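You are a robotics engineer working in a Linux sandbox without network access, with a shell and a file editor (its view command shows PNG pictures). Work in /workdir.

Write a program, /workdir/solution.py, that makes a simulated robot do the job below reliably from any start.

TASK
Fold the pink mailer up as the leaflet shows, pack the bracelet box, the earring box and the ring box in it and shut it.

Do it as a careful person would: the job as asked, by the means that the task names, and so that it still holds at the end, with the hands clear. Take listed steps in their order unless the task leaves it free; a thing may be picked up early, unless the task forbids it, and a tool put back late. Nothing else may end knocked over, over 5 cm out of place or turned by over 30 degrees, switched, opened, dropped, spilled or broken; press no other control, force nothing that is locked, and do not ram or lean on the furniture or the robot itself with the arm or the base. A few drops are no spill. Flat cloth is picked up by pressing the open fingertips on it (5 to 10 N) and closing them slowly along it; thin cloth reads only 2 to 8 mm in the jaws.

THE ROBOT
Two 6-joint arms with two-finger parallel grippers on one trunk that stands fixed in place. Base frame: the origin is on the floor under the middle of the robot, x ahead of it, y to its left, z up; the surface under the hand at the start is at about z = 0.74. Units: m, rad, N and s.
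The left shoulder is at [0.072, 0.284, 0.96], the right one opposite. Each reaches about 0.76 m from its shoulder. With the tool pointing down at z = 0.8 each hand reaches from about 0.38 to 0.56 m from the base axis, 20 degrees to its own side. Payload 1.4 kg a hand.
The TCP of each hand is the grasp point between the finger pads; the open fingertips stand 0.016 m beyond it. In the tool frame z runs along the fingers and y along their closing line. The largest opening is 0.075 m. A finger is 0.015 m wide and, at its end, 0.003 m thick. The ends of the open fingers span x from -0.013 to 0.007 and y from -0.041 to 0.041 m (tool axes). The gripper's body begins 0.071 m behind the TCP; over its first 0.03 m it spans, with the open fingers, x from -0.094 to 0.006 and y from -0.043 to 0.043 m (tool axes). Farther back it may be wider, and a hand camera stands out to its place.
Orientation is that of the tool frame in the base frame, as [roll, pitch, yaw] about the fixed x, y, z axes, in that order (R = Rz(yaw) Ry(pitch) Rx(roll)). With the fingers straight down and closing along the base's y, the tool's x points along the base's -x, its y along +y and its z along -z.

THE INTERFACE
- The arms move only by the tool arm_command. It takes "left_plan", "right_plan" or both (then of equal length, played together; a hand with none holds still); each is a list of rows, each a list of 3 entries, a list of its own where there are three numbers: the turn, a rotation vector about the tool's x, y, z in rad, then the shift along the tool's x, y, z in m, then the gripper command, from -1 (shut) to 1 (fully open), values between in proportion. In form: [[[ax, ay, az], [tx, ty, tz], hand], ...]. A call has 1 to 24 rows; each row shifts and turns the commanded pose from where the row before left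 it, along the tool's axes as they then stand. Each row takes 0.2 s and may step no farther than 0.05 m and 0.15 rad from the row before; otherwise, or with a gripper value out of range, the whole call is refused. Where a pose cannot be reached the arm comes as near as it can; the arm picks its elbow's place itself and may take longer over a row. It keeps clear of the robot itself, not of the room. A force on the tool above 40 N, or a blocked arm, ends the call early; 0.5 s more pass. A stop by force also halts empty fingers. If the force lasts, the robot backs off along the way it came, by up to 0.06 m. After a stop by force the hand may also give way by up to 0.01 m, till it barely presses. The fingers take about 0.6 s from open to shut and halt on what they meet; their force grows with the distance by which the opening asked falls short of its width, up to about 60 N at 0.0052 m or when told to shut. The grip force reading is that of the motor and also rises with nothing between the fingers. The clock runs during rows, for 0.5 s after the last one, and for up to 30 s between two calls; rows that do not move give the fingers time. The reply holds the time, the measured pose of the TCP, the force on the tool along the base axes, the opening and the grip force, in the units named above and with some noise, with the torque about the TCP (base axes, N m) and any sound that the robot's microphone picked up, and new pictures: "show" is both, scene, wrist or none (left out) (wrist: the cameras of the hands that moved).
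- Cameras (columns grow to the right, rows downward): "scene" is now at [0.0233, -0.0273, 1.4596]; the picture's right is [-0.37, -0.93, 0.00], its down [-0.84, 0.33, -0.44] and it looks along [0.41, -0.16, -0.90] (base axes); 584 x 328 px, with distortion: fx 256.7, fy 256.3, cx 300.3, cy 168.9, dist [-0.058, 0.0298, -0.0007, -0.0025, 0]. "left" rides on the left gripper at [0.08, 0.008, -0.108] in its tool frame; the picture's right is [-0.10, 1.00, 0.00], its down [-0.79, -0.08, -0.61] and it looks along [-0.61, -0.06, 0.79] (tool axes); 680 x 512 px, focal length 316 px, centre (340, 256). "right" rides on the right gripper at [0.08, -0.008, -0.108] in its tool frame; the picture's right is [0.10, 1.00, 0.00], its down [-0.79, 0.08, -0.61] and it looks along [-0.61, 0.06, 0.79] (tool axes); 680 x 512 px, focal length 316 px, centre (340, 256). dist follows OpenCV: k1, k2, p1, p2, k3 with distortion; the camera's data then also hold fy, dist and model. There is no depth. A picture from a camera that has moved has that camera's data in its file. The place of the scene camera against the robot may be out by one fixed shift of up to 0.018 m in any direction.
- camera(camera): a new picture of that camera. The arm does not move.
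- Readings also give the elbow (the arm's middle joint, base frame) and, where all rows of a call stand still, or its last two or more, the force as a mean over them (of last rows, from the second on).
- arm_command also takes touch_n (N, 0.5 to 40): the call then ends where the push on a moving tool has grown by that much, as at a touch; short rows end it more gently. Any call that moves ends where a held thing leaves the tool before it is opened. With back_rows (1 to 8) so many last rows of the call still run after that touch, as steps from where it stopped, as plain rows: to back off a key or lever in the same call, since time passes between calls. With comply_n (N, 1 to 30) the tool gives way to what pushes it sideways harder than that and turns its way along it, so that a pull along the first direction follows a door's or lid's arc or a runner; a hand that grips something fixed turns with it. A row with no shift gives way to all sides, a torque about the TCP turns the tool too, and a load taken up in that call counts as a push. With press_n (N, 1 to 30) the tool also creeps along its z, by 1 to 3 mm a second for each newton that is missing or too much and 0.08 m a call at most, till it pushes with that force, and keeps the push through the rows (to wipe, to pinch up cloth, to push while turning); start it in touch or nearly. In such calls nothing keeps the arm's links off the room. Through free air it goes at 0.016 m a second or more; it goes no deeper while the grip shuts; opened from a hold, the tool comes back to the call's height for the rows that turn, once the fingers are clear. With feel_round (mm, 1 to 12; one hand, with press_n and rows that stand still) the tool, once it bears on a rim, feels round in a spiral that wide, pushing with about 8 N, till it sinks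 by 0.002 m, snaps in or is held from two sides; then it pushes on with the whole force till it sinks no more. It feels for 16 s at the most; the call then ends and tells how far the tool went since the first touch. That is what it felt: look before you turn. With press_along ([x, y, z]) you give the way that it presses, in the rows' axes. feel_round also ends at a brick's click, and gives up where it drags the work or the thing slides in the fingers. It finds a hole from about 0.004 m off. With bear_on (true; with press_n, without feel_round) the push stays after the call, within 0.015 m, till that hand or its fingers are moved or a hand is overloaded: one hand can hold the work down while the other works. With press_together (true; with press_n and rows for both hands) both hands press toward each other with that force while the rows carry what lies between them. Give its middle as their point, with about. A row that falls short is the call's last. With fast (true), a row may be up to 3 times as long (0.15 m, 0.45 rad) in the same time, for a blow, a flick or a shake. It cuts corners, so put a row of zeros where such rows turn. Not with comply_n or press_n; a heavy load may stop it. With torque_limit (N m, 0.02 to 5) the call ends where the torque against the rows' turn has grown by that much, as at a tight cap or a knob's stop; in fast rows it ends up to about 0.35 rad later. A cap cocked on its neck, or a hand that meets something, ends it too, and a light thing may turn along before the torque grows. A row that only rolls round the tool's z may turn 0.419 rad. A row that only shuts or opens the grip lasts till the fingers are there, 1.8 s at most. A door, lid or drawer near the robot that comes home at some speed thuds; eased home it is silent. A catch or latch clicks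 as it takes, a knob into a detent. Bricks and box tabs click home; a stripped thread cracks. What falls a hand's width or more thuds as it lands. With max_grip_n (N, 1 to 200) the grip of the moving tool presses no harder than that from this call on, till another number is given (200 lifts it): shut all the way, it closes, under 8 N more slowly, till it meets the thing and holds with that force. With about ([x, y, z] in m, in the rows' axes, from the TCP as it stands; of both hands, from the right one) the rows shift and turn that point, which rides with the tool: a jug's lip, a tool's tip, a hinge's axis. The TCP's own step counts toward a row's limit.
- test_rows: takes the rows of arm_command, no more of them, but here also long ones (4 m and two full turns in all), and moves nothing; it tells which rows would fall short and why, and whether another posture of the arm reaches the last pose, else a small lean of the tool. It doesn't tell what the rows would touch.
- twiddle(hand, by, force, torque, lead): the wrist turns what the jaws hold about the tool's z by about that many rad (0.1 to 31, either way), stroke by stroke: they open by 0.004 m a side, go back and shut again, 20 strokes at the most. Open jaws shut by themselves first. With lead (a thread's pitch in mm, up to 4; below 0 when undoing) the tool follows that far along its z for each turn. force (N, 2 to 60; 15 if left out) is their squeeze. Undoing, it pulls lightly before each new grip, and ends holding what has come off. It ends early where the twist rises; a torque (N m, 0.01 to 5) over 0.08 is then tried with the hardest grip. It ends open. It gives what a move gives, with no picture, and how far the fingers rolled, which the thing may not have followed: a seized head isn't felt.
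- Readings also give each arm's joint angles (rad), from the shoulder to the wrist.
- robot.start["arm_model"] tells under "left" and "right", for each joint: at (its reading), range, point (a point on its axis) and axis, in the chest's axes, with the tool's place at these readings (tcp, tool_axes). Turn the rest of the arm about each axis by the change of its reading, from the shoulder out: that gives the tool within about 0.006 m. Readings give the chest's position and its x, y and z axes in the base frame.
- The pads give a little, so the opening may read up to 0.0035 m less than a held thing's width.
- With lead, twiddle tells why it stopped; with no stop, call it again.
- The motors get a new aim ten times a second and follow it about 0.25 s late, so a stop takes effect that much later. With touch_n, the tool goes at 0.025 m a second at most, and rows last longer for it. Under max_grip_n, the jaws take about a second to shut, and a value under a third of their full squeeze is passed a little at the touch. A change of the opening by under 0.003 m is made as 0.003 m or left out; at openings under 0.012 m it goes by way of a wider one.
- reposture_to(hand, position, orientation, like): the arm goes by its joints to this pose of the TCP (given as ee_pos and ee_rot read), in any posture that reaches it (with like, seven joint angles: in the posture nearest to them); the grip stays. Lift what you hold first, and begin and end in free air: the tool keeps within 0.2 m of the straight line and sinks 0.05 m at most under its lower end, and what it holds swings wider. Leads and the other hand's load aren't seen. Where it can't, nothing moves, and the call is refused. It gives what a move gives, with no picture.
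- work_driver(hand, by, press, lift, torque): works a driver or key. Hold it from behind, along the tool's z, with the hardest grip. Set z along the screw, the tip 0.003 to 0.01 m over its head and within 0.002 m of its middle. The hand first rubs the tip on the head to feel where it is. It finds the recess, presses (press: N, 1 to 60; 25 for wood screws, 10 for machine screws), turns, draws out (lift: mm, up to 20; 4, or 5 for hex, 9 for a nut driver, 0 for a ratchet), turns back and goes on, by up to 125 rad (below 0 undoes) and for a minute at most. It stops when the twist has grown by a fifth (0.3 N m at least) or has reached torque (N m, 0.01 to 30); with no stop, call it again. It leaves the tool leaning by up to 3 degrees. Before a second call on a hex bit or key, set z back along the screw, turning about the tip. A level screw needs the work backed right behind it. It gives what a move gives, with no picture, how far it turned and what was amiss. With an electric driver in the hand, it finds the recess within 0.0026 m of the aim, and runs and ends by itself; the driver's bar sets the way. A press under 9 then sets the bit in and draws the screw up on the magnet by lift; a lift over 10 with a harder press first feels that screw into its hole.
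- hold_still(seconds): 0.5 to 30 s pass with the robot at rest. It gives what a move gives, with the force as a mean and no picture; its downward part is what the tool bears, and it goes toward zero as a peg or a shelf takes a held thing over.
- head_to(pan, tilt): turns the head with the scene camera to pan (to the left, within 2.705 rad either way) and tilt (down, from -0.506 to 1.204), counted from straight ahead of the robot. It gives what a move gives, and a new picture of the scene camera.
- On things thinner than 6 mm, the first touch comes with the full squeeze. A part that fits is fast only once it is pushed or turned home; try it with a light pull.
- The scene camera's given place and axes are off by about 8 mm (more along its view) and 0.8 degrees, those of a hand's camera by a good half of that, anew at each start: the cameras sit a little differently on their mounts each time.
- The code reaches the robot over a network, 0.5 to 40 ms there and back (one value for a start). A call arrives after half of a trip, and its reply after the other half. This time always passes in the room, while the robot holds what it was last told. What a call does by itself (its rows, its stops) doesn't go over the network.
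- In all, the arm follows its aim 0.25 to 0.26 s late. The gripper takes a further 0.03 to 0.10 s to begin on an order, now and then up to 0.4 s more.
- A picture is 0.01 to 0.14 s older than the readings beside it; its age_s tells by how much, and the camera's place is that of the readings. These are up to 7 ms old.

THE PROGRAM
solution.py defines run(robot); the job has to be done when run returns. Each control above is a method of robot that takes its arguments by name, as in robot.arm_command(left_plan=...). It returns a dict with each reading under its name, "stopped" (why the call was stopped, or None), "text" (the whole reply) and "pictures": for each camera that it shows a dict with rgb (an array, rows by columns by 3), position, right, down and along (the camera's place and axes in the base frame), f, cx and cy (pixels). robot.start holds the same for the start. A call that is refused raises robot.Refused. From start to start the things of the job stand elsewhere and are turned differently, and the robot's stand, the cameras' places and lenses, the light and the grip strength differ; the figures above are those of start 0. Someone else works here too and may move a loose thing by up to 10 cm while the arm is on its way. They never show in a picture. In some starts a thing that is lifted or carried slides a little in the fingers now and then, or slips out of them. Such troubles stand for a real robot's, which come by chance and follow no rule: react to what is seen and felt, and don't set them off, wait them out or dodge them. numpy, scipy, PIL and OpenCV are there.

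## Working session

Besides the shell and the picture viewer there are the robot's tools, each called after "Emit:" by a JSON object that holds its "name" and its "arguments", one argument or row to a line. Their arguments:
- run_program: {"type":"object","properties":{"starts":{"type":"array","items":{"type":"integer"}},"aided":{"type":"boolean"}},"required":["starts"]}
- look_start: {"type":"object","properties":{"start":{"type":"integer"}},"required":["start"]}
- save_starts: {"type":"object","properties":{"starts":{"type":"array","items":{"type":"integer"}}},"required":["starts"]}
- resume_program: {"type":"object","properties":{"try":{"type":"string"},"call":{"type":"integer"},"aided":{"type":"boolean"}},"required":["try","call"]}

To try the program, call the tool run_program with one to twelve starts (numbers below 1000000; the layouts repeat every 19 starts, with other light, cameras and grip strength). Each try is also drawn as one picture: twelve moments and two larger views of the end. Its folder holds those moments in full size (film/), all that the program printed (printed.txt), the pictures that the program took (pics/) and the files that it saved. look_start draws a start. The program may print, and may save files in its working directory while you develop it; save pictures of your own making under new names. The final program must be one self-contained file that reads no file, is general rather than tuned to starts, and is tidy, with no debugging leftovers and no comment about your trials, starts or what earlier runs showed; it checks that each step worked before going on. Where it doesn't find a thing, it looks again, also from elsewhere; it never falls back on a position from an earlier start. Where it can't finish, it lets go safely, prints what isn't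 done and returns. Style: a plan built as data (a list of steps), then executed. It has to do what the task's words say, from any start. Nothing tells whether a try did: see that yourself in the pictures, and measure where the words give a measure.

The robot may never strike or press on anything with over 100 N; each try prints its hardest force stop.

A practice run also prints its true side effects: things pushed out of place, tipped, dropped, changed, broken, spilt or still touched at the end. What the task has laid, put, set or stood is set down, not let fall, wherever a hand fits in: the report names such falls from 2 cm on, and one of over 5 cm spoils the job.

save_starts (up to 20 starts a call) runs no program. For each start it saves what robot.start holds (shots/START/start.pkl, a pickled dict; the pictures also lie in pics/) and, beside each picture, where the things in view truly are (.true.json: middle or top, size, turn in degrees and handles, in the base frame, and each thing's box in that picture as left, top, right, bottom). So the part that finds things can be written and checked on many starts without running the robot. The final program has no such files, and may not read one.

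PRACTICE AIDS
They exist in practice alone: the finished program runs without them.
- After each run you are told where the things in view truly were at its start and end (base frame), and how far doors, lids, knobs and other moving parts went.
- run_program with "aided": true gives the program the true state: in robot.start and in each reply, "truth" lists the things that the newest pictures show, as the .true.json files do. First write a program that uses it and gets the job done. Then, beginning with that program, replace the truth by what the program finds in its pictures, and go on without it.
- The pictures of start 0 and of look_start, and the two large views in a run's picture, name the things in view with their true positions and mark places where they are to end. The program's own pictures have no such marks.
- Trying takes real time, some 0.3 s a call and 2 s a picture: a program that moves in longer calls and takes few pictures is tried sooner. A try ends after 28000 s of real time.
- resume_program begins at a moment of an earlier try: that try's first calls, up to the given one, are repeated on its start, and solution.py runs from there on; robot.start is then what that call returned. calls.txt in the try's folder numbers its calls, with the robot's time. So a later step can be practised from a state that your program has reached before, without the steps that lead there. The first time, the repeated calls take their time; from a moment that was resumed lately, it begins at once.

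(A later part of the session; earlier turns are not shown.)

```bash
cd /workdir/dev; cat devlib.py
```

```text
# ================= development harness
import pickle, base64, sys, time
np.set_printoptions(precision=1,suppress=True,linewidth=200)
LOG=[]
STD=('time_s','_ee_','_wrist_force','_torque','_width','_grip_force','_joint angles','_elbow','chest','head pan','joints allow','still pressing','stops so far','mean force')
def extra(o): return ' | '.join(l[:130] for l in o['text'].split('\n') if not any(s in l.split(':')[0] for s in STD))
SHORT={'left':'L','right':'R','front':'f','back':'b','ear':'e','wall':'','outer':'o','inner':'i','top':'t','lid':'lid','wing':'w','tuck':'tuck','flap':''}
def angles(o):
    T=o.get('truth',[])
    return ' '.join(sorted('%s=%.0f'%(''.join(SHORT[w] for w in t['name'].split()[2:]).replace('lidw','w'),t['now']) for t in T if 'now' in t and abs(t['now'])>1.5))+''.join(' M%.0f,%.0f,%.0f %.0f t%.0f'%(*(1e3*np.array(t['centre'])),t['yaw']+90,t['tilt']) for t in T if t['name']=='pink mailer')
KP={'left inner wall':(0,191.1),'right inner wall':(0,-191.1),'left wall top':(0,157.8),'right wall top':(0,-157.8),'left front ear':(-85.6,114.9),'right front ear':(-85.6,-114.9),'left back ear':(85.6,114.9),'right back ear':(85.6,-114.9),'front wall':(-86.5,0),'back wall':(87.3,0),'left outer wall':(0,124),'right outer wall':(0,-124)}
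def true_mailer(o):
    d={t['name']:t for t in o['truth']}
    if 'pink mailer' not in d: return None
    m=d['pink mailer'];A=[0];B=[complex(*m['centre'][:2])*1e3]
    for k,v in {'left outer wall':93.3j,'right outer wall':-93.3j,'front wall':-56.6,'back wall':56.6}.items():
        if 'pink mailer '+k in d: A.append(v);B.append(complex(*d['pink mailer '+k]['pivot'][:2])*1e3)
    a=np.array(A,complex);b=np.array(B);r=((b-b.mean())*(a-a.mean()).conj()).sum()+2e4*np.exp(1j*np.radians(m['yaw']+90));r/=abs(r);c=b.mean()-r*a.mean()
    return on_table(c.real,c.imag,np.degrees(np.angle(r)))
class Rig:
    def __init__(s,robot):
        s.robot=robot; s.mailer=on_table(0,0,0); s.quiet=False; s.tips={}; s.aims={}; s.angle={}
        s.L,s.R=s.arms=[Arm(k,robot.start) for k in('left','right')] if STATE is None else pickle.loads(base64.b64decode(STATE))[0]
        s.local=robot.start.get('local')
        if s.local: s.mailer=true_mailer(robot.start)
        if STATE is not None:
            s.mailer=pickle.loads(base64.b64decode(STATE))[1]
            for a in s.arms: a.take(robot.start)
    def call(s,name,after=None,**kw):
        o=getattr(s.robot,name)(**kw)
        if 'left_ee_pos' in o:
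            for a in s.arms: a.take(o)
        if after: after(o)
        s.angle.update({t['name'][12:]:t['now'] for t in o.get('truth',[]) if 'now' in t and o.get('pictures')})
        d={k:v for k,v in o.items() if k not in('pictures','arm_model')}
        d['cams']={c:{a:b for a,b in p.items() if a!='rgb'} for c,p in o.get('pictures',{}).items()}
        LOG.append(d); s.save(); return o
    def save(s):
        if s.local: return
        LOG[-1]['state']=[{k:(dict(at=v.at,rot=v.rot) if isinstance(v,Pose) else v) for k,v in a.__dict__.items()} for a in s.arms],dict(at=s.mailer.at,rot=s.mailer.rot)
        pickle.dump(LOG,open('log.pkl','wb'))
    def poses(s,ways,step,twist):
        """way: list of (point in mailer frame, rot in mailer frame, tool point, opening, force)"""
        out={a:[] for a in ways};Q={a:a.joints for a in ways};OP={a:a.opening for a in ways}
        for a in ways: s.aims.setdefault(a,(a.corrected(a.told,a.joints),np.zeros(3)))
        for j in range(max(map(len,ways.values()))):
            seg={};n=1
            for arm,way in ways.items():
                w=way[j] if j<len(way) else None
                if w is None: continue
                cur,f0=s.aims[arm];p,rot,tp,o2=w[:4]; f=s.mailer.rot@np.array(w[4],float) if len(w)>4 else np.zeros(3); tp=np.array(tp,float); OP[arm]=OP[arm] if o2 is None else o2
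                rot=cur.rot if rot is None else s.mailer.rot@rot
                p0=cur@tp; p=p0 if p is None else s.mailer@p; a=log_rot(rot@cur.rot.T);seg[arm]=cur,f0,f,tp,p0,p,a
                n=int(max(n,np.ceil((np.linalg.norm(p-p0)+np.radians(np.linalg.norm(a))*np.linalg.norm(tp))/step-1e-3),np.ceil(np.linalg.norm(a)/twist-1e-3),np.ceil(np.linalg.norm(f-f0)/6)))
            for arm in ways:
                if arm not in seg: out[arm]+=[(out[arm][-1][0] if out[arm] else arm.told,OP[arm])]*n;continue
                cur,f0,f,tp,p0,p,a=seg[arm]
                for i in range(1,n+1):
                    R=exp_rot(a*i/n)@cur.rot; g=Pose(p0+(p-p0)*i/n-R@tp,R)
                    q,e=arm.solve(g,Q[arm]);Q[arm]=q
                    if e>1: print('   IK miss',arm.side,round(e),q)
                    _,P,A=arm.chain(q);dq=np.degrees(np.cross(A,(g@tp-P)/1e3)@(f0+(f-f0)*i/n)/KJ)
                    out[arm].append((arm.chain(q+dq)[0],OP[arm]))
                s.aims[arm]=g,f; s.tips[arm]=(tp,s.mailer.inverse()@p)
        return out
    def move(s,ways,step=30,twist=7,show=None,tag='',**kw):
        P=s.poses(ways,step,twist);n=len(next(iter(P.values())))
        for i in range(0,n,24):
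            args=dict(kw)
            for a in P:
                rows=[]
                for pose,op in P[a][i:i+24]:
                    d=a.told.inverse()@pose; rows.append([np.radians(log_rot(d.rot)).tolist(),(d.at/1e3).tolist(),float(op/37.5-1)]); a.told,a.opening=pose,op
                args[a.side+'_plan']=rows
                if 'press_n' in kw: args['press_along']=(a.told.rot.T@kw.get('press_along',-UP)).tolist()
            if show and i+24>=n: args['show']=show
            def after(o):
                for a in s.arms:
                    if o['stopped']: a.told=a.read; s.aims.pop(a,None); a.stale=True
            o=s.call('arm_command',after,**args); ex=extra(o)
            if not s.quiet and (i+24>=n or o['stopped']) or ex:
                line='%d %s'%(len(LOG)+BASE,tag)
                for a in P:
                    tp,goal=s.tips.get(a,(vec(0,0,16),0)); at=s.mailer.inverse()@(a.pose@tp)
                    I=lambda v:','.join('%d'%round(x) for x in v);line+=' %s(%s) e(%s) F(%s) w%.0f'%(a.side[0],I(at),I(at-goal),I(s.mailer.rot.T@a.force),a.width)
                print(line,angles(o) if 'show' in args or s.local else '',ex,s.local.contacts() if s.local else '')
            if o['stopped'] or 'out of reach' in ex:
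                if 'out of reach' in ex and not s.local: raise Trouble('short')
                break
        return o
    def resync(s,*arms):
        for a in arms:
            a.told=a.read;a.stale=False;s.aims.pop(a,None);t=time.time()
            o=s.call('reposture_to',hand=a.side,position=(a.told.at/1e3).tolist(),orientation=Rotation.from_matrix(a.told.rot).as_euler('xyz').tolist(),like=np.insert(np.radians(a.joints),2,0).tolist())
    def go(s,arm,*way,**kw): return s.move({arm:way},**kw)
    def track(s):
        o=s.robot.reply() if s.local else s.look()
        if true_mailer(o): s.mailer=true_mailer(o)
        s.angle.update({t['name'][12:]:t['now'] for t in o['truth'] if 'now' in t})
    def look(s,cam='scene',track=True):
        o=s.call('camera',camera=cam); print(len(LOG)+BASE,'look',angles(o))
        if track and 'dry' not in o and true_mailer(o): s.mailer=true_mailer(o); s.save()
        return o
    def calibrate(s):
        s.mailer=true_mailer(s.robot.start); s.quiet=True
        blank=s.mailer; c=blank@(40,0,0); s.mailer=on_table(min(c[0],380),c[1]/3,0)
        park=lambda a:((-120,a.sign*380,240),DOWN,TIP,75)
        s.move({a:[park(a)] for a in s.arms})
        for a in s.arms:
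            g=a.sign;sights=[]
            for p,tilt,lean,roll in [((0,60,150),0,0,0),((20,120,110),40,-10,0),((-40,60,130),10,-25,-70),((-10,30,130),0,0,-30),((-20,60,120),25,-5,70),((-30,80,100),30,-30,10)]:
                o=s.go(a,(vec(*p)*(1,g,1),ry(lean)@rx(-g*tilt)@rz(g*roll)@DOWN,TIP,75),None,show='wrist')
                if 'dry' in o: continue
                v=View(o['pictures'][a.side]); f=camera_from_blank(v,blank.inverse()@a.camera(a.pose))
                if f is None: print('no fit');continue
                sights.append((v,a.read,a.joints,a.width,*f,find_fingertips(v,v.project(fingertips(a.width),a.mount))))
                r=a.calibrate(sights,blank)
            print(a.side,'cal',len(sights) and round(r,2),a.errors)
            s.go(a,park(a))
        s.mailer=blank; s.quiet=False; s.save()
TIP=vec(0,0,16)
def finger(side,w,x=0): return vec(x,side*w/2,16)
def park(g,*arms): g.move({a:[(g.mailer.inverse()@vec(250,a.sign*380,960),g.mailer.rot.T@DOWN,TIP,75)] for a in arms},step=40)
def bye(g): g.robot.head_to(pan=2.5,tilt=0)
def press(g,spots,N,tag='press'):
    """spots: arm -> (point, rot, tool point, opening); lowers each till it bears N; gives the depths"""
    at=lambda d:{a:[(vec(*w[0])-d[a]*UP,*w[1:]),None,None] for a,w in spots.items()}
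    q=g.quiet;g.quiet=True
    g.move(at({a:-6 for a in spots}),step=20);free={a:a.force[2] for a in spots};depth={a:N/3-1 for a in spots}
    for i in range(5):
        g.move(at(depth),step=4);F={a:a.force[2]-free[a] for a in spots}
        off=[a for a in spots if not N-2.5<F[a]<N+4]
        if not off: break
        for a in off: depth[a]+=np.clip((N-F[a])/3,-3,3)
    g.quiet=q;print(len(LOG)+BASE,tag,i,*['%s d%.1f F%.0f z%.1f'%(a.side[0],depth[a],F[a],(g.mailer.inverse()@(a.pose@spots[a][2]))[2]-spots[a][0][2]) for a in spots])
    return depth
def tip_at(g,a,tp=TIP): return g.mailer.inverse()@(a.pose@tp)
STAGES,TWIST,PN=((14,8),(44,14)),4,17
def pinch(g,arm,c,u,T0,r,phi=42,a=5,grip=8,show=None,N=18,lean=-1.2):
    u=vec(*u,0);c=vec(*c,3)-a*u;B=int(np.sign(T0[:,1]@u));k=np.cross(u,UP)
    T=lambda phi: turn(k,phi)@T0
    w=min(75,r+a+6);A=lambda w: finger(-B,w);up=-T0[:,2];c=c+6*abs(T0[2,0])*UP;c0=c
    def say(tag):
        p,q=tip_at(g,arm,finger(-B,arm.width))-c0,tip_at(g,arm,finger(B,arm.width))-c0
        print('  ',len(LOG)+BASE,tag,'A %.1f z%.1f B %.1f z%.1f w-r %.1f F %.0f %.0f'%(p@u-a,p[2],q@u-a-r,q[2],arm.width-r,g.mailer.rot.T@arm.force@u,arm.force[2]),'tq %.2f'%(g.mailer.rot@k@LOG[-1].get(arm.side+'_torque',vec(0,0,0))),'grip %.0f'%LOG[-1][arm.side+'_grip_force'])
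    g.go(arm,(c+40*up,T(lean),A(w),w),tag='above')
    c=c-UP*press(g,{arm:(c,T(lean),A(w),w)},N)[arm];say('press')
    if show: g.go(arm,None,show=show)
    g.go(arm,(c,None,A(w),0),tag='shut',max_grip_n=grip);g.go(arm,None,None,None);say('shut')
    ok=arm.width>r-1
    if ok:
        c=c+u*(w-r-a)/2;w=r+a
        g.go(arm,(c,T(4),A(w),0),twist=.45,tag='ease',max_grip_n=grip);say('ease')
        for f,F in STAGES:
            g.go(arm,(c-f/20*UP,T(f),A(w),0),twist=TWIST,tag='roll',show=show,max_grip_n=F);say('roll %d %s'%(f,angles(LOG[-1]).split('M')[0] if show else ''))
            if arm.width<r-6: phi=f;break
    else: phi=0
    global PINCHED;PINCHED=phi>20
    g.go(arm,(c,None,A(w),75),None,None,(c+12*UP,None,A(w),75),(c+35*up,T(phi/3),A(w),75),(c+60*up,T(0),A(w),75),tag='off',max_grip_n=200)
def grasp_side(g,P,show=None):
    s=P.sign;n=P.side;i0=g.angle.get(n+' inner wall',16);R=aim(s,180,90,50);low=min(finger(1,30),finger(-1,30),key=lambda f:(R@f)[2])
    p=vec(0,arc((0,s*161),(0,s),57.8,i0)[1],7);at=unfold({n+' outer wall':2,n+' wall top':6,n+' inner wall':32})[n+' inner wall']@(0,s*200,1.5)
    g.go(P,(p+(0,s*25,50),R,low,30),(p+(0,s*12,0),R,low,30),tag='at')
    g.go(P,(p-(0,s*7,0),R,low,30),(at,R,TIP,30),step=8,tag='in')
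    g.go(P,(at,R,TIP,0),None,max_grip_n=40,tag='grip',show=show);g.grasp=P,at,R,p,low
def carry(g,M1,show=None):
    P,at,R,p,low=g.grasp;M0=g.mailer;D=M0.change_to(M1);k=int(np.ceil(np.linalg.norm(D[:3])/15+np.linalg.norm(D[3:])/4))
    g.go(P,*[(q@at,q.rot@R,TIP,0) for q in(M0.inverse()@M0.nudged(D*i/k) for i in range(1,k+1))],tag='carry',show=show);g.mailer=M1
def release_side(g):
    P,at,R,p,low=g.grasp;s=P.sign
    g.go(P,(at,R,TIP,30),(p-(0,s*5,0),R,low,30),(p+(0,s*14,0),R,low,30),(p+(0,s*25,60),R,low,30),max_grip_n=200,step=12,tag='off')

def face(c,u,roll,r,th,w,down=0,pitch=0,off=0):
    u=vec(*u,0);c=vec(*c,1.5-down);k=np.cross(u,UP);d=turn(k,th)@u
    return (c+r*d+off*np.cross(k,d),turn(k,th-90)@rz(roll)@ry(-pitch)@DOWN,TIP,w)
def now(o,name):
    return next((t['now'] for t in o.get('truth',[]) if t['name']=='pink mailer '+name),None)
KJ=vec(100,250,100,20,17,10)
def load(g,a):
    """force at the tool point from the joints' lag, mailer axes"""
    q=a.joints.copy()
    for _ in range(6):
        b,P,A=a.chain(q);q=q+np.linalg.solve(np.r_[np.radians(np.cross(A,b.at-P)).T,A.T],b.change_to(a.told))
    b,P,A=a.chain(a.joints);J=np.cross(A,(b@g.tips[a][0]-P)/1e3);tau=KJ*np.radians(q-a.joints);W=1/vec(1,2,1.5,.2,.15,.1)
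    return g.mailer.rot.T@np.linalg.lstsq(J*W[:,None],tau*W,rcond=None)[0]
def aim(s,cam,az,tilt):
    """hand of side s: camera toward azimuth cam, then leaning by tilt toward azimuth az (90 = outward, 180 = to the robot)"""
    return turn(rz(s*az)@vec(0,1,0),tilt)@rz(s*cam-180)@DOWN
def arc(c,u,r,a,off=0):
    u=vec(*u,0);a=np.radians(a)
    return vec(*c,1.5)+r*(np.cos(a)*u+np.sin(a)*UP)+off*(np.sin(a)*u-np.cos(a)*UP)
def ip(a,*pairs): return float(np.interp(a,pairs[::2],pairs[1::2]))

def nrm(u,a,F,radial=0):
    """force along the panel's normal at fold angle a, plus some toward the crease"""
    u=vec(*u,0);a=np.radians(a);return F*(np.cos(a)*UP-np.sin(a)*u)-radial*(np.cos(a)*u+np.sin(a)*UP)
def moment(a,length,rest=0):
    peak=max(a,rest/.58+10.5);return .11*length*(10.5+.075*(peak-10.5))*np.clip((a-rest)/(peak-rest),0,1)

def against(name,angles,point,rot,force=(0,0,0),opening=0,finger_side=0):
    """a fingertip against the outer face of a panel, at a point of the flat blank"""
    P=unfold(angles)[name];n=rot.T@P.rot[:,2]
    tip=finger(finger_side,opening+3) if finger_side else TIP
    return (P@(*point,-6*abs(n[0])-(1.5 if finger_side else 3)*abs(n[1])),rot,tip,opening,P.rot@np.array(force,float))
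def hold(g,H,x,y,T,N=12,brace=(0,0)):
    up=-T[:,2];p=vec(x,y,3+6*abs(T[2,0])+3*abs(T[2,1]));q=g.quiet;g.quiet=True
    g.go(H,(p+80*up,T,TIP,0),(p+10*up+6*UP,T,TIP,0),(p+4*UP,T,TIP,0),(p+UP,T,TIP,0,(0,0,-5)),None);g.quiet=q
    _,P,A=H.chain(H.joints);J=np.cross(A,(H.pose@TIP-P)/1e3);f=g.mailer.rot@vec(*brace,-1)
    d=unit(unit(J.T@(J@f/KJ))+FF*unit(f))
    g.go(H,*[None]*9,press_n=float(N*d@f),press_along=d,bear_on=True,tag='hold');g.held=(H,p,T)
FF=1
def unhold(g):
    H,p,T=g.held;g.held=None;q=g.quiet;g.quiet=True;g.go(H,(p+18*UP,T,TIP,0),(p+15*UP-35*T[:,2],T,TIP,0));g.resync(H);g.quiet=q
```

```bash
cd /workdir/dev; cat folds.py; cat panels.py
```

```text
SHOW='both'
def sweep(g,P,T,stops,by=10,tag='to',step=10):
    last=stops[0]
    for top in stops[1:]:
        n=max(1,round(abs(top-last)/by));W=[T(a) for a in np.linspace(last,top,n+1)[1:]];ways={P:W}
        g.move(ways,step=step,tag='%s%d'%(tag,top),show=SHOW);last=top

BRACE=.9
def under_lid(g,P,deep):
    s=P.sign;S=aim(s,180,90,54)
    g.go(P,((182,s*160,70),S,TIP,0),((182,s*145,5),S,TIP,0),((182,s*112,5),S,TIP,0),tag='under',step=20)
    g.go(P,((181,s*110,22),aim(s,180,90,68),TIP,0),((180,s*100,34),aim(s,180,90,80),TIP,0),((179,s*deep,36),None,TIP,0),step=8,tag='in',show=SHOW)
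def front_crease(g,P,H):
    s=P.sign
    hold(g,H,-92,s*-40,aim(-s,90,90,35),15)
    under_lid(g,P,75)
    def A(a):
        U={'front wall':a,'back wall':a/8,'lid':a/30};W=unfold(U)['front wall'].inverse();R=aim(s,180,90,80)
        return (W@against('lid',U,(180,s*ip(a,9,75,30,65)),W.rot.T@R)[0],R,TIP,0)
    sweep(g,P,A,(9,58),4,'A',15);sweep(g,P,A,(58,9),6,'A',25)
    g.go(P,((180,s*100,22),aim(s,180,90,68),TIP,0),((182,s*150,20),None,TIP,0),tag='out');unhold(g)
def back_fold(g,P,H):
    s=P.sign
    hold(g,H,-12,s*-15,aim(-s,90,132,34),17)
    under_lid(g,P,62)
    def T(a,f=1):
        r=ip(a,20,125,60,75,130,64)
        return against('back wall',{'back wall':a},(56.6+r,s*62),aim(s,180,ip(a,30,90,90,85,130,90),ip(a,30,80,60,72)),(0,0,f*(.6+moment(a,180)/r)))
    sweep(g,P,T,(18,50,90,124),7,'to');sweep(g,P,lambda a:T(a,0),(124,60),15,'back',20)
    g.go(P,(T(60)[0]+(10,s*100,0),None,TIP,0),tag='out');unhold(g)
def wing_pinch(g,P):
    pinch(g,P,(184,P.sign*81.7),(0,P.sign),aim(P.sign,180,180,10),51.6,show=SHOW)
def front_fold(g,P,H):
    s=P.sign;Y=s*FY;a0=g.angle.get('front wall',22)
    hold(g,H,FX,-s*HY,aim(-s,*HA),17)
    def T(a,f=1):
        F=f*moment(a,180,a0)/ip(a,60,60,85,48);R=aim(s,PC,ip(a,20,160,90,135),ip(a,20,22,90,40))
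        p,_,_,_,n=against('front wall',{'front wall':a},(-56.6-48,Y),R,(0,0,F));k=ip(a,20,1,80,0)
        edge=arc((-56.6,Y),(-1,0),60,a)+(0,0,-min(15,60*np.sin(np.radians(a))-5))
        return (p+k*(edge-p),R,TIP,0,n+(f*ip(a,20,1,40,2.5,100,1.5),0,0))
    p,S=T(a0)[:2]
    g.go(P,(p+(-12,0,90),S,TIP,0),(p+(-12,0,0),S,TIP,0),tag='at',show=SHOW)
    sweep(g,P,T,(a0-8,45,90,FT),8);sweep(g,P,lambda a:T(a,0),(FT,55),15,'back',20)
    g.go(P,(T(55)[0]+(-15,s*30,60),None,TIP,0),tag='out')
FX,FY,FT,HY,HA,PC=12,32,142,22,(120,100,32),90
def ear_fold(g,P,H,end,top=163):
    s=P.sign;e=1 if end=='back' else -1;wall=end+' wall';ear='%s %s ear'%(P.side,end);w0=g.angle[wall];b0=g.angle.get(ear,0)
    def T(b,f=1):
        r=ip(b,0,42,60,41);F=f*moment(b,55,b0)/r;w=w0+ip(b,0,3,40,14,90,8)
        R=aim(s,ip(b,0,255,60,240),ip(b,0,105,100,120,160,130),40) if e>0 else aim(s,265,ip(b,0,60,80,85),40)
        return against(ear,{wall:w,ear:b},(e*(56.6+ip(b,0,24,60,18,160,12)),s*(89.8+r)),R,(0,0,F))
    p,S=T(b0-25)[:2]
    g.go(P,(p+(0,s*50,50),S,TIP,0),(p+(0,s*25,2),S,TIP,0),(p+(0,0,2),S,TIP,0),tag='at',show=SHOW)
    sweep(g,P,T,(b0-25,45,90,135,top),12);sweep(g,P,lambda b:T(b,0),(top,65),20,'back',20)
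    g.go(P,(T(65)[0]+(0,s*50,70),None,TIP,0),tag='out',show=SHOW)
def side_pinch(g,P):
    s=P.sign;pinch(g,P,(0,s*161),(0,s),aim(s,180,180,0),57.8,show=SHOW)
PT=10
def side_path(g,P):
    s=P.sign;n=P.side;i0=g.angle.get(n+' inner wall',15)
    def T(a):
        """a: direction of the inner wall, 0 flat, 270 home"""
        o=ip(a,i0,0,60,30,105,60,150,88,170,90);t=ip(a,i0,0,60,7,105,15,150,27,190,48,270,90);A={n+' outer wall':o,n+' wall top':t,n+' inner wall':a-o-t}
        lean=ip(a,30,54,100,45,150,25,200,22,250,6,270,0);R=turn((1,0,0),-s*lean)@ry(-ip(a,30,0,150,22))@DOWN
        rho=ip(a,30,50,100,44,180,42,270,40);F=ip(a,i0,0,60,1.5,170,2,230,1,270,0)
        p=against(n+' inner wall',A,(-6,s*(161+rho)),R,(0,0,F),0,-s)
        w=min(ip(a,70,0,140,75),max(0,(96.3+ip(a,170,16,200,0)-abs(p[0][1]))/np.cos(np.radians(lean))-3) if a>150 else 99)
        return against(n+' inner wall',A,(-6,s*(161+rho)),R,(0,0,F),w,-s)
    return T,i0
def side_raise(g,P,H):
    s=P.sign;T,i0=side_path(g,P)
    hold(g,H,-5,-s*35,aim(-s,100,95,27),10)
    S=T(i0)[1];p=vec(-6,s*224,5)
    g.go(P,(p+(0,s*10,60),S,TIP,0),(p,S,TIP,0),(p-(0,s*14,0),S,TIP,0,(0,-s,0)),step=15,tag='at',show=SHOW)
    sweep(g,P,T,(i0+5,60,105,150,174),8)
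def side_close(g,P):
    T,_=side_path(g,P);sweep(g,P,T,(174,200,230,262),6,step=5)
    p=T(268);g.go(P,(p[0]+(0,P.sign*5,0),p[1],TIP,0),None,None,None,max_grip_n=25,tag='squeeze',show=SHOW)
    g.go(P,(None,None,TIP,30),None,None,(p[0]-90*p[1][:,2]+(0,P.sign*5,0),None,TIP,30),max_grip_n=200,tag='off',show=SHOW)
def ear_press(g,H):
    s=H.sign;R=aim(s,270,90,40);w0=[g.angle[e+' wall'] for e in('front','back')]
    def T(k,lift=0,N=0):
        A={e+' wall':w+k*(90-w) for e,w in zip(('front','back'),w0)};A.update({'%s %s ear'%(H.side,e):90 for e in('front','back')});U=unfold(A)
        f,b=(U['%s %s ear'%(H.side,e)]@(x*104.5,s*131.5,1.5) for e,x in(('front',-1),('back',1)))
        return (vec((f[0]+b[0])/2,s*78,(f[2]+b[2])/2+4+lift),R,TIP,min(75,b[0]-f[0]-5),(0,0,-N))
    g.go(H,T(0,70),T(0,8),tag='over',show=SHOW)
    g.go(H,T(0,0,4),*[T(k,0,4+8*k) for k in np.linspace(0,1,5)],None,step=4,tag='press',show=SHOW);g.pressed=T
def ear_release(g,H):
    T=g.pressed;g.go(H,T(1,2),T(.8,20),T(.8,80),tag='rel',show=SHOW)
def ready(g,*arms,show=None):
    g.move({a:[((-10,a.sign*200,130),None,TIP,None),((-10,a.sign*215,150),aim(a.sign,180,90,25),TIP,None)] for a in arms},step=40,show=show)
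    g.resync(*[a for a in arms if getattr(a,'stale',0)])
# ---------------------------------------------------------------- the mailer's panels
# name: (parent, a point of its crease, the way it points when flat, outline when flat)
def sheet(x0, x1, y0, y1):
    return [(x0, y0), (x1, y0), (x1, y1), (x0, y1)]


def mailer_panels():
    ear = [(59.3, 89.8), (114.7, 89.8), (112.7, 117), (99, 141.5), (62, 141.5), (59.3, 138.5)]
    wing = [(120, 81.7), (219.7, 81.7), (201.6, 133.3), (165.8, 133.2), (153.6, 126.1), (140.4, 116.5),
            (129.3, 105.7), (122.2, 94.4)]
    tuck = [(227.4, 77), (261.3, 77), (270.6, 73.6), (277.1, 67.7), (281.1, 58.6)]
    panels = {'base': (None, (0, 0), (1, 0), sheet(-56.6, 56.6, -93.3, 93.3)),
              'front wall': ('base', (-56.6, 0), (-1, 0), sheet(-116.8, -56.6, -89.8, 89.8)),
              'back wall': ('base', (56.6, 0), (1, 0), sheet(56.6, 117.5, -89.8, 89.8)),
              'lid': ('back wall', (117.5, 0), (1, 0), sheet(117.5, 227.4, -81.7, 81.7)),
              'tuck flap': ('lid', (227.4, 0), (1, 0), tuck + [(x, -y) for x, y in tuck[::-1]])}
    for side, s in (('left', 1), ('right', -1)):
        for name, parent, crease, outline in (
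                ('front ear', 'front wall', (-87, 89.8), [(-x, y) for x, y in ear]),
                ('back ear', 'back wall', (87, 89.8), ear),
                ('lid wing', 'lid', (170, 81.7), wing),
                ('outer wall', 'base', (0, 93.3), sheet(-57.4, 57.4, 93.3, 154.3)),
                ('wall top', side + ' outer wall', (0, 154.3), sheet(-53.7, 53.7, 154.3, 161)),
                ('inner wall', side + ' wall top', (0, 161), [(-53.7, 161), (53.7, 161), (50.7, 218.8), (-50.7, 218.8)])):
            panels[side + ' ' + name] = (parent, (crease[0], s * crease[1]), (0, s), [(x, s * y) for x, y in outline])
    return {name: (parent, vec(*crease, CARD / 2), vec(*way, 0), np.array(outline, float))
            for name, (parent, crease, way, outline) in panels.items()}


PANELS = mailer_panels()


def unfold(angles):
    """Each panel's pose in the mailer's frame, for these crease angles."""
    poses = {}
    for name, (parent, crease, way, _) in PANELS.items():
        rot = turn(np.cross(way, UP), angles.get(name, 0.0))
        poses[name] = poses[parent] @ Pose(crease - rot @ crease, rot) if parent else Pose((0, 0, 0), np.eye(3))
    return poses
```

```bash
cd /workdir/dev; cat core.py
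```

```text
import cv2
import numpy as np
from scipy.ndimage import map_coordinates
from scipy.optimize import least_squares
from scipy.spatial.transform import Rotation

TABLE = 740.0
CARD = 3.0
DOWN = np.diag([-1.0, 1.0, -1.0])
UP = np.array([0.0, 0.0, 1.0])
JOINTS = [0, 1, 3, 4, 5, 6]


class Trouble(Exception):
    """A step could not be finished."""


# ---------------------------------------------------------------- geometry

def vec(*values):
    return np.array(values, float)


def unit(v):
    return v / (np.linalg.norm(v, axis=-1, keepdims=True) + 1e-12)


def turn(axis, degrees):
    """Rotation matrix about a unit axis."""
    x, y, z = axis
    k = np.array([[0, -z, y], [z, 0, -x], [-y, x, 0]], float)
    a = np.radians(degrees)
    return np.eye(3) + np.sin(a) * k + (1 - np.cos(a)) * k @ k


def rx(degrees):
    return turn((1, 0, 0), degrees)


def ry(degrees):
    return turn((0, 1, 0), degrees)


def rz(degrees):
    return turn((0, 0, 1), degrees)


def exp_rot(v):
    """Rotation matrix of a rotation vector in degrees."""
    size = np.linalg.norm(v)
    return turn(v / size, size) if size > 1e-9 else np.eye(3)


def log_rot(rot):
    """Rotation vector, in degrees, of a rotation matrix."""
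    return np.degrees(Rotation.from_matrix(rot).as_rotvec())


class Pose:
    """A rigid frame: its origin and its axes."""

    def __init__(self, at, rot):
        self.at, self.rot = np.array(at, float), rot

    def __matmul__(self, other):
        if isinstance(other, Pose):
            return Pose(self.at + self.rot @ other.at, self.rot @ other.rot)
        return np.asarray(other, float) @ self.rot.T + self.at

    def inverse(self):
        return Pose(-self.rot.T @ self.at, self.rot.T)

    def shifted(self, by):
        return Pose(self.at + by, self.rot)

    def nudged(self, change):
        return Pose(self.at + change[:3], exp_rot(change[3:6]) @ self.rot)

    def change_to(self, other):
        return np.r_[other.at - self.at, log_rot(other.rot @ self.rot.T)]


def on_table(x, y, yaw):
    return Pose((x, y, TABLE), rz(yaw))


# ---------------------------------------------------------------- pictures

class View:
    """One picture, with the camera's place and what the pixels look like."""

    def __init__(self, picture):
        axes = np.c_[picture['right'], picture['down'], picture['along']]
        self.given = Pose(1000 * np.array(picture['position']), Rotation.from_matrix(axes).as_matrix())
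        self.pose = self.given
        self.focal = vec(picture['f'], picture.get('fy', picture['f']))
        self.centre = vec(picture['cx'], picture['cy']) - 0.5
        self.dist = np.array(picture.get('dist', np.zeros(5)), float)
        self.rgb = cv2.GaussianBlur(np.asarray(picture['rgb'], np.float32), (0, 0), 0.6)
        logs = np.log(self.rgb + 6)
        self.pink = logs[..., 0] + logs[..., 2] - 2 * logs[..., 1]
        self.light = self.rgb.mean(2)

    def project(self, points, pose=None):
        pose = pose or self.pose
        c = (points - pose.at) @ pose.rot
        x, y = (c[:, :2] / np.maximum(c[:, 2:], 1.0)).T
        k1, k2, p1, p2, k3 = self.dist
        r = np.minimum(x * x + y * y, 3.0)
        s = 1 + k1 * r + k2 * r ** 2 + k3 * r ** 3
        return self.centre + self.focal * np.c_[x * s + 2 * p1 * x * y + p2 * (r + 2 * x * x),
                                                y * s + 2 * p2 * x * y + p1 * (r + 2 * y * y)]


def sample(image, pixels):
    return map_coordinates(image, [pixels[..., 1], pixels[..., 0]], order=1, cval=np.nan)


# ---------------------------------------------------------------- the flat blank

OUTLINE = [[(-116.8, 12), (-116.8, 89)], [(-114.4, 95), (-112.5, 117.3), (-98.9, 141.5), (-62, 141.5)],
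           [(-57.6, 144), (-57.6, 154)], [(-53.7, 156), (-50.7, 218.5)], [(-49, 218.8), (-41, 218.8)],
           [(-17, 218.8), (17, 218.8)], [(41, 218.8), (49, 218.8)], [(50.7, 218.5), (53.7, 156)],
           [(57.6, 154), (57.6, 144)], [(62, 141.5), (98.9, 141.5), (112.7, 117.3), (114.4, 95)],
           [(122.2, 94.4), (129.3, 105.7), (140.4, 116.5), (153.6, 126.1), (165.8, 133.2), (201.6, 133.3), (219.7, 82.5)],
           [(230, 77), (261.3, 77), (270.6, 73.6), (277.1, 67.7), (281.1, 58.6), (281.1, 0)]]


def outline_points(step=4.0):
    points, normals = [], []
    for line in OUTLINE:
        for a, b in zip(np.array(line, float), np.array(line[1:], float)):
            count = max(1, int(np.linalg.norm(b - a) / step))
            dx, dy = unit(b - a)
            for s in (np.arange(count) + 0.5) / count:
                x, y = a + s * (b - a)
                points += [(x, y, CARD), (x, -y, CARD)]
                normals += [(-dy, dx, 0), (-dy, -dx, 0)]
    return np.array(points), np.array(normals)


def pink_edges(view, pixels, normals, reach):
    """Where pink ends along each normal, within reach pixels: (found, offsets)."""
    steps = np.arange(-reach - 8, reach + 9)
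    spots = pixels[:, None] + steps[None, :, None] * normals[:, None]
    pink, light = sample(view.pink, spots), sample(view.light, spots)
    middle = np.arange(8, 9 + 2 * reach)

    def mean(values, first, last):
        return sum(values[:, middle + j] for j in range(first, last + 1)) / (last - first + 1)

    inside = mean(pink, -4, -2)
    fall = mean(pink, -2, -1) - mean(pink, 1, 2)
    likely = (inside > 0.2) & (inside - mean(pink, 5, 8) > 0.25) & (mean(light, 5, 8) > 0.6 * mean(light, -4, -2))
    score = np.where(likely, fall, -1) - 0.002 * np.abs(steps[middle])
    best, rows = score.argmax(1), np.arange(len(pixels))
    found = (score[rows, best] > 0.08) & (best > 0) & (best < 2 * reach)
    a, b, c = (fall[rows, np.clip(best, 1, 2 * reach - 1) + j] for j in (-1, 0, 1))
    return found, best - reach + np.clip(np.nan_to_num(0.5 * (a - c) / (a - 2 * b + c - 1e-9)), -0.7, 0.7)


def camera_from_blank(view, guess, reaches=(40, 30, 20, 12, 6, 4, 3, 3)):
    """The camera's pose in the flat blank's frame and how well it is known, or None."""
    points, outward = outline_points()
    pose = guess
    for reach in reaches:
        pixels = view.project(points, pose)
        along = view.project(points + np.cross(outward, UP), pose) - pixels
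        normals = unit(np.c_[along[:, 1], -along[:, 0]])
        normals *= np.sign(((view.project(points + outward, pose) - pixels) * normals).sum(1))[:, None]
        found, offsets = pink_edges(view, pixels, normals, reach)
        if found.sum() < 40:
            return None
        seen, normals = (pixels + offsets[:, None] * normals)[found], normals[found]

        def misfit(change):
            gaps = ((view.project(points[found], pose.nudged(change)) - seen) * normals).sum(1)
            return np.r_[gaps, reach * change * np.repeat([0.02, 0.035], 3)]

        fit = least_squares(misfit, np.zeros(6), loss='cauchy', f_scale=max(0.5, reach / 5),
                            x_scale=np.repeat([3, 0.6], 3), max_nfev=15)
        pose = pose.nudged(fit.x)
    if np.median(np.abs(fit.fun[:-6])) > 0.45:
        return None
    return pose, np.linalg.inv(fit.jac.T @ fit.jac)


def find_fingertips(view, expected):
    """The pixels of the two fingertips, which are dark and point up the picture."""
    tips = []
    for u, v in expected.astype(int) - 30:
        patch = cv2.resize(view.light[v:v + 60, u:u + 60], None, fx=4, fy=4, interpolation=cv2.INTER_CUBIC)
        level = np.percentile(patch, (3, 65)).mean()
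        _, labels, stats, _ = cv2.connectedComponentsWithStats((patch < level).astype(np.uint8))
        rows, columns = np.nonzero(labels == 1 + stats[1:, 4].argmax())
        tips.append((u + (columns[rows < rows.min() + 10].mean() + 0.5) / 4 - 0.5, v + rows.min() / 4 - 0.5))
    return np.array(tips)


# ---------------------------------------------------------------- the arms

class Arm:
    """One arm: its kinematics, the errors of its readings, and the pose it was last told."""

    MASSES = vec(0, 1.2, 1.0, 0.45, 0.4, 0.7)
    SAG = vec(0, 0.04, 0.11, 0.53, 0.25, -0.6)
    SPREAD = vec(0.5, 0.7, 0.4, 4, 4, 4, 20, 20, 10, 4, 4, 5, 0.4, 0.4, 0.3)

    def __init__(self, side, start):
        model = start['arm_model'][side]
        chest = Pose(1000 * np.array(start['chest position']), np.array(start['chest axes'], float).T)
        self.side, self.sign = side, 1 if side == 'left' else -1
        self.zero = np.degrees(model['at'])[JOINTS]
        self.limits = np.degrees(model['range'])[JOINTS]
        self.points = chest @ (1000 * np.array(model['point'])[JOINTS])
        self.axes = unit(np.array(model['axis'])[JOINTS] @ chest.rot.T)
        tool_axes = Rotation.from_matrix(np.array(model['tool_axes']).T).as_matrix()
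        self.tool = chest @ Pose(1000 * np.array(model['tcp']), tool_axes)
        self.errors = np.zeros(15)
        self.take(start)
        self.told, self.opening = self.read, 75.0
        self.mount = self.read.inverse() @ View(start['pictures'][side]).given

    def take(self, reply):
        rot = Rotation.from_euler('xyz', reply[self.side + '_ee_rot']).as_matrix()
        self.read = Pose(1000 * np.array(reply[self.side + '_ee_pos']), rot)
        self.joints = np.degrees(reply[self.side + '_joint angles'])[JOINTS]
        self.width = 1000 * reply[self.side + '_width']
        self.force = np.array(reply[self.side + '_wrist_force'])

    def chain(self, joints):
        """The tool's pose by the book, with each joint's point and axis."""
        frame, points, axes = Pose((0, 0, 0), np.eye(3)), [], []
        for point, axis, angle in zip(self.points, self.axes, joints - self.zero):
            points.append(frame @ point)
            axes.append(frame.rot @ axis)
            rot = turn(axis, angle)
            frame = frame @ Pose(point - rot @ point, rot)
        return frame @ self.tool, np.array(points), np.array(axes)

    def corrected(self, read, joints, errors=None):
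        """Where the tool truly is when it reads so."""
        errors = self.errors if errors is None else errors
        book, points, axes = self.chain(joints)
        centres = np.r_[(points[:4] + points[1:5]) / 2, [points[5], book @ (-40, 0, -100)]]
        weights = np.cumsum(self.MASSES[::-1])[::-1]
        moments = np.cumsum((self.MASSES[:, None] * centres)[::-1], 0)[::-1] - weights[:, None] * points
        torques = -9.81e-3 * (moments[:, 1] * axes[:, 0] - moments[:, 0] * axes[:, 1])
        bent = self.chain(joints + errors[:6] + self.SAG * torques)[0]
        return Pose(read.at + bent.at - book.at + errors[6:9], bent.rot @ book.rot.T @ read.rot)

    def camera(self, tool, errors=None):
        errors = self.errors if errors is None else errors
        return tool @ self.mount.nudged(errors[9:])

    @property
    def pose(self):
        return self.corrected(self.read, self.joints)

    def solve(self, goal, joints):
        """Joint readings that truly put the tool at goal, and the distance left."""
        for _ in range(40):
            book, points, axes = self.chain(joints)
            gap = self.corrected(book, joints).change_to(goal) * (1, 1, 1, 3, 3, 3)
            if np.linalg.norm(gap) < 0.05:
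                break
            slope = np.r_[np.radians(np.cross(axes, book.at - points)).T, 3 * axes.T]
            step = slope.T @ np.linalg.solve(slope @ slope.T + 0.01 * np.eye(6), gap)
            joints = np.clip(joints + step * min(1, 20 / np.abs(step).max()), *self.limits.T)
        return joints, np.linalg.norm(gap)

    def calibrate(self, sights, blank):
        """Fit the reading errors to sights of the flat blank and of the fingertips."""
        def misfit(errors):
            gaps = [errors / self.SPREAD]
            for view, read, joints, width, seen, spread, tips in sights:
                tool = self.corrected(read, joints, errors)
                gap = seen.change_to(blank.inverse() @ self.camera(tool, errors))
                gaps.append(np.linalg.solve(np.linalg.cholesky(spread + np.diag([0.8] * 3 + [0.03] * 3)), gap))
                gaps.append(1.5 * (view.project(fingertips(width), self.mount.nudged(errors[9:])) - tips).ravel())
            return np.concatenate(gaps)

        fit = least_squares(misfit, self.errors, loss='soft_l1', f_scale=2.0, x_scale=self.SPREAD, max_nfev=20)
        self.errors = fit.x
        return np.sqrt(np.mean(fit.fun ** 2))


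def fingertips(width):
    """The corners of the two fingertips that the hand's camera sees, in the tool frame."""
    return np.array([(6.1, side * (width / 2 + 1.65), 15.5) for side in (1, -1)])
```

```bash
cd /workdir/dev; for f in loc.py flt mk.py e22.py e23.py e24.py e25.py l9.py mont.py tr.py crop.py; do echo "--- $f"; cat $f; done; ls ../runs ../start0 ../start0/pics
```

```text
--- loc.py
#!/usr/bin/env python3
# loc.py exp.py [key=value ...]: run an experiment on my own model
import sys,os,time,numpy as np
from sim import *
src=open('core.py').read()+open('panels.py').read()+open('devlib.py').read()+open('folds.py').read()+'STATE=None\nBASE=0\n'+open(sys.argv[1]).read()
G={};exec(compile(src,'exp','exec'),G);G['Arm'].SAG=np.zeros(6)
kw=dict(G.get('LOCAL',{}));views=G.get('VIEWS',((200,30),))
for a in sys.argv[2:]:
    k,v=a.split('=',1)
    if k.isupper(): G[k]=eval(v)
    else: kw[k]=eval(v)
os.chdir('/tmp');t=time.time();r=Sim(**kw)
try: G['run'](r)
finally:
    if r.shots: r.picture(G.get('VIEWS',views))
    print('end',G['angles'](r.reply()),'sim %.0fs real %.0fs'%(r.d.time,time.time()-t))
--- flt
#!/bin/bash
sed -E 's/ w-?0//g; s/[LR][pm]0~base:[0-9]*//g; s/ M[0-9,-]* -?[0-9]* t0/&/; s/  +/ /g' | cut -c1-${1:-230}
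--- mk.py
#!/usr/bin/env python3
# mk.py exp.py [run call]
import sys,glob,pickle,base64,re,py_compile
src=open('core.py').read()+open('panels.py').read()+open('devlib.py').read()+open('folds.py').read()
state='STATE=None\nBASE=0\n'
if len(sys.argv)>2:
    d=sorted(glob.glob('/workdir/runs/'+sys.argv[2]+'*'))[-1];n=int(sys.argv[3])
    log=pickle.load(open(d+'/log.pkl','rb'));base=int(re.search(r'^BASE=(\d+)',open(d+'/solution.py').read(),re.M).group(1))
    st=log[n-base-1]['state']
    src=src.replace("""[Arm(k,robot.start) for k in('left','right')] if STATE is None else pickle.loads(base64.b64decode(STATE))[0]""","""[revive(d) for d in pickle.loads(base64.b64decode(STATE))[0]]""").replace("s.mailer=pickle.loads(base64.b64decode(STATE))[1]","s.mailer=Pose(**pickle.loads(base64.b64decode(STATE))[1])")
    state='STATE=%r\nBASE=%d\ndef revive(d):\n    a=Arm.__new__(Arm);a.__dict__={k:(Pose(**v) if isinstance(v,dict) else v) for k,v in d.items()};return a\n'%(base64.b64encode(pickle.dumps(st)),n)
    print(d.split('/')[-1],n)
open('../solution.py','w').write(src+state+open(sys.argv[1]).read());py_compile.compile('../solution.py',doraise=True)
--- e22.py
LOCAL=dict(mailer=(330,0,-10),rest={'right lid wing':17,'right inner wall':18,'left inner wall':18});VIEWS=((250,15),)
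def run(robot):
    g=Rig(robot);L,R=g.arms;g.track()
    front_crease(g,R,L);g.track();back_fold(g,R,L);g.quiet=True;ready(g,L,R);g.track()
    if g.angle.get('back wall',68)<40 and g.local: return
    grasp_side(g,L);carry(g,on_table(400,0,0));release_side(g);ready(g,L);g.track()
    front_fold(g,R,L);unhold(g);ready(g,L,R);g.angle.update({'front wall':67,'back wall':68});g.track()
--- e23.py
LOCAL=dict(mailer=(408,-15,5),rest={'right lid wing':18,'back wall':68,'lid':-13,'front wall':68,'right inner wall':20,'left inner wall':20});VIEWS=((235,35),)
def run(robot):
    g=Rig(robot);L,R=g.arms;g.angle={'back wall':68,'lid':-13,'front wall':68};g.track()
    for P,H in((R,L),(L,R)):
        hold(g,H,0,H.sign*45,aim(H.sign,100,95,27))
        for end,top in(('back',148),('front',160)):
            ear_fold(g,P,H,end,top);g.quiet=True;ready(g,P);g.quiet=False
        unhold(g);g.quiet=True;ready(g,H);g.quiet=False;g.track()
--- e24.py
LOCAL=dict(mailer=(414,-15,2),rest={'right lid wing':18,'back wall':59,'lid':-13,'front wall':52,'right inner wall':20,'left inner wall':20,'right front ear':88,'left front ear':88,'right back ear':73,'left back ear':74});VIEWS=((180,15),(270,20))
def run(robot):
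    g=Rig(robot);L,R=g.arms;g.angle={'back wall':59,'lid':-13,'front wall':52};g.track();P,H=R,L
    side_raise(g,P,H);unhold(g);g.track();ear_press(g,H);side_close(g,P);ear_release(g,H);ready(g,L,R,show='both');g.track()
--- e25.py
def run(robot):
    g=Rig(robot);L,R=g.arms;g.angle={'back wall':59,'lid':-13,'front wall':52};g.track();P,H=R,L
    side_raise(g,P,H);side_close(g,P);unhold(g);ready(g,L,R,show='both');g.track()
--- l9.py
LOCAL=dict(mailer=(408,-15,5),rest={'right lid wing':18,'back wall':68,'lid':-13,'front wall':68,'right inner wall':20,'left inner wall':20});VIEWS=((235,35),)
def run(robot):
    g=Rig(robot);L,R=g.arms;g.track()
    for P,H in((R,L),):
        hold(g,H,0,H.sign*45,aim(H.sign,100,95,27))
        for end,top in(('back',138),('front',138)):
            ear_fold(g,P,H,end,top);g.quiet=True;ready(g,P);g.quiet=False
        unhold(g);g.quiet=True;ready(g,H);g.quiet=False;g.track()
    side_raise(g,R,L)
--- mont.py
import sys,glob
from PIL import Image, ImageDraw
# usage: mont.py run cols scale name1 name2 ...   (wrist pictures are turned 180 deg)
run=sorted(glob.glob('/workdir/runs/'+sys.argv[1]+'*'))[-1]; cols=int(sys.argv[2]); sc=float(sys.argv[3])
fs=[]
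for n in sys.argv[4:]: fs+=sorted(glob.glob(run+'/pics/'+n+'*.png'))
ims=[]
for f in fs:
    im=Image.open(f).convert('RGB')
    if 'scene' not in f: im=im.rotate(180)
    im=im.resize((int(im.width*sc),int(im.height*sc)),Image.LANCZOS)
    ImageDraw.Draw(im).text((3,3),f.split('/')[-1][:-4],fill=(255,255,0)); ims.append(im)
W=max(i.width for i in ims);H=max(i.height for i in ims)
out=Image.new('RGB',(W*min(cols,len(ims)),H*((len(ims)+cols-1)//cols)))
for k,i in enumerate(ims): out.paste(i,((k%cols)*W,(k//cols)*H))
out.save('/tmp/a.png'); print(out.size)
--- tr.py
# tr.py run first last [ref call]: tips (read / told) in the mailer frame of call ref
import sys;from ana import *
C=load(sys.argv[1]);a,b=int(sys.argv[2]),int(sys.argv[3]);M=C[int(sys.argv[4]) if len(sys.argv)>4 else a]['M'];I=lambda v:','.join('%.0f'%x for x in v)
for n in range(a,b+1):
    o=C[n];s=str(n)
    for r in o['arms']:
        t=M.inverse()@(r.corrected(r.told,r.joints)@vec(0,0,16));p=M.inverse()@(r.pose@vec(0,0,16))
        s+='  %s told(%s) at(%s) F(%s) w%.1f'%(r.side[0],I(t),I(p),I(M.rot.T@r.force),r.width)
    print(s)
--- crop.py
import sys,glob
from PIL import Image, ImageDraw
# usage: crop.py run cols scale x0 y0 x1 y1 names...
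run=sorted(glob.glob('/workdir/runs/'+sys.argv[1]+'*'))[-1]; cols=int(sys.argv[2]); sc=float(sys.argv[3]); box=tuple(map(int,sys.argv[4:8]))
fs=[]
for n in sys.argv[8:]: fs+=sorted(glob.glob(run+'/pics/'+n+'*.png'))
ims=[]
for f in fs:
    im=Image.open(f).convert('RGB')
    if 'scene' not in f: im=im.rotate(180)
    im=im.crop(box)
    im=im.resize((int(im.width*sc),int(im.height*sc)),Image.LANCZOS)
    ImageDraw.Draw(im).text((3,3),f.split('/')[-1][:-4],fill=(255,255,0)); ims.append(im)
W=max(i.width for i in ims);H=max(i.height for i in ims)
out=Image.new('RGB',(W*min(cols,len(ims)),H*((len(ims)+cols-1)//cols)))
for k,i in enumerate(ims): out.paste(i,((k%cols)*W,(k//cols)*H))
out.save('/tmp/a.png'); print(out.size)
../runs:
002_start13
003_start14
004_start13
005_start13
006_start13
007_start6
007_start7
007_start9
008_start13
009_start13
010_start13
011_start13
012_start13
013_start13
014_start13
015_start13
016_start13
017_start13
018_start13
019_start13
020_start13
021_start13
022_start13
023_start13
024_start13
025_start13
026_start13
027_start13
028_start13
029_start13
030_start13
030_start5
031_start13
032_start13
033_start13
034_start13
035_start13
036_start13
037_start13
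038_start13
039_start13
040_start13
041_start13
042_start13
043_start13

../start0:
pics

../start0/pics:
000_left.json
000_left.png
000_right.json
000_right.png
000_scene.json
000_scene.png
```

View /workdir/start0/pics/000_scene.png

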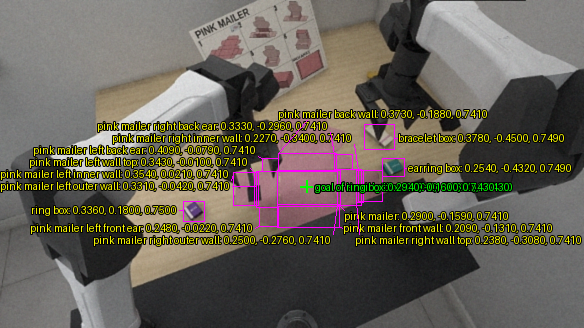

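```bash
cd /workdir/runs/043_start13; ls . film pics | head -80; tail -30 printed.txt | cut -c1-220
```

```text
.:
calls.txt
film
film.png
log.pkl
pics
printed.txt
solution.py

film:
00_346s.png
01_388s.png
02_409s.png
03_431s.png
04_440s.png
05_445s.png
06_448s.png
07_450s.png
08_454s.png
09_457s.png
10_463s.png
11_464s.png

pics:
288_scene.json
288_scene.png
289_scene.json
289_scene.png
292_right.json
292_right.png
292_scene.json
292_scene.png
293_right.json
293_right.png
293_scene.json
293_scene.png
294_right.json
294_right.png
294_scene.json
294_scene.png
295_right.json
295_right.png
295_scene.json
295_scene.png
296_right.json
296_right.png
296_scene.json
296_scene.png
297_right.json
297_right.png
297_scene.json
297_scene.png
298_right.json
298_right.png
298_scene.json
298_scene.png
299_right.json
299_right.png
299_scene.json
299_scene.png
300_right.json
300_right.png
300_scene.json
300_scene.png
301_right.json
301_right.png
301_scene.json
301_scene.png
304_left.json
304_left.png
304_right.json
304_right.png
304_scene.json
304_scene.png
306_scene.json
306_scene.png
235 look Lbe=74 Lfe=89 Li=20 Rbe=73 Rfe=88 Ri=19 Rw=19 M414,-15,741 2 t0
237 hold l(-10,40,3) e(-5,5,-4) F(1,0,12) w0   
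238 at r(-9,-204,16) e(-3,6,11) F(6,-5,2) w0 Lbe=74 Lfe=89 Rbe=73 Rfe=88 Ri=23 Ro=2 Rt=2 b=59 f=52 M414,-15,741 2 t0  
239 to60 r(-6,-175,76) e(0,3,1) F(5,-4,-3) w0 Lbe=74 Lfe=89 Rbe=73 Rfe=88 Ri=37 Ro=22 Rt=9 b=59 f=52 M414,-15,741 2 t0  
240 to105 r(-8,-116,105) e(-2,2,1) F(6,-3,-2) w38 Lbe=74 Lfe=89 Rbe=73 Rfe=88 Ri=40 Ro=57 Rt=10 b=59 f=52 M414,-15,741 2 t0  
241 to150 r(-9,-55,93) e(-3,2,0) F(3,0,-1) w75 Lbe=74 Lfe=89 Rbe=94 Rfe=94 Ri=44 Ro=92 Rt=12 b=59 f=52 M414,-15,741 2 t0  
242 to174 r(-9,-47,78) e(-3,1,2) F(-1,-1,4) w65 Lbe=74 Lfe=89 Rbe=104 Rfe=102 Ri=55 Ro=97 Rt=14 b=59 f=53 M414,-15,741 2 t0  
243 to200 r(-8,-43,64) e(-2,4,8) F(-5,-7,16) w50 Lbe=74 Lfe=89 Rbe=105 Rfe=103 Ri=77 Ro=98 Rt=11 b=59 f=53 M414,-15,741 2 t0  
244 to230 r(-8,-45,61) e(-2,13,25) F(-4,-6,14) w47 Lbe=74 Lfe=89 Rbe=107 Rfe=105 Ri=82 Ro=99 Rt=8 b=59 f=54 M414,-15,741 2 t0 stopped in row 6 (right hand): the force on the tool passed its limit at 43 N (the readings ar
245 to262 r(-7,-53,58) e(-1,25,34) F(-2,-5,14) w44 Lbe=74 Lfe=88 Rbe=109 Rfe=107 Ri=82 Ro=100 Rt=9 b=58 f=55 M414,-12,741 2 t0 stopped in row 6 (right hand): the force on the tool passed its limit at 45 N (the readings a
246 squeeze r(-6,-54,54) e(0,33,32) F(-4,-2,8) w44 Lbe=73 Lfe=88 Rbe=114 Rfe=112 Ri=82 Ro=102 Rt=9 b=57 f=56 M415,-6,741 2 t0 stopped in row 3 (right hand): the force on the tool passed its limit at 57 N (the readings ar
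247 off r(-41,-91,101) e(-1,-3,-5) F(5,2,0) w30 Lbe=73 Lfe=88 Rbe=75 Rfe=88 Ri=49 Ro=67 Rt=4 b=57 f=56 M401,6,741 -6 t0  
250  l(-10,216,150) e(0,1,0) F(-5,0,-2) w0 r(-12,-219,149) e(-2,-4,-1) F(-6,1,-1) w30 Lbe=73 Lfe=88 Li=19 Rbe=73 Ri=46 Ro=57 Rt=4 Rw=19 M401,6,741 -6 t0  
252 look Lbe=73 Lfe=88 Li=19 Rbe=73 Ri=46 Ro=57 Rt=4 Rw=19 M401,6,741 -6 t0
```

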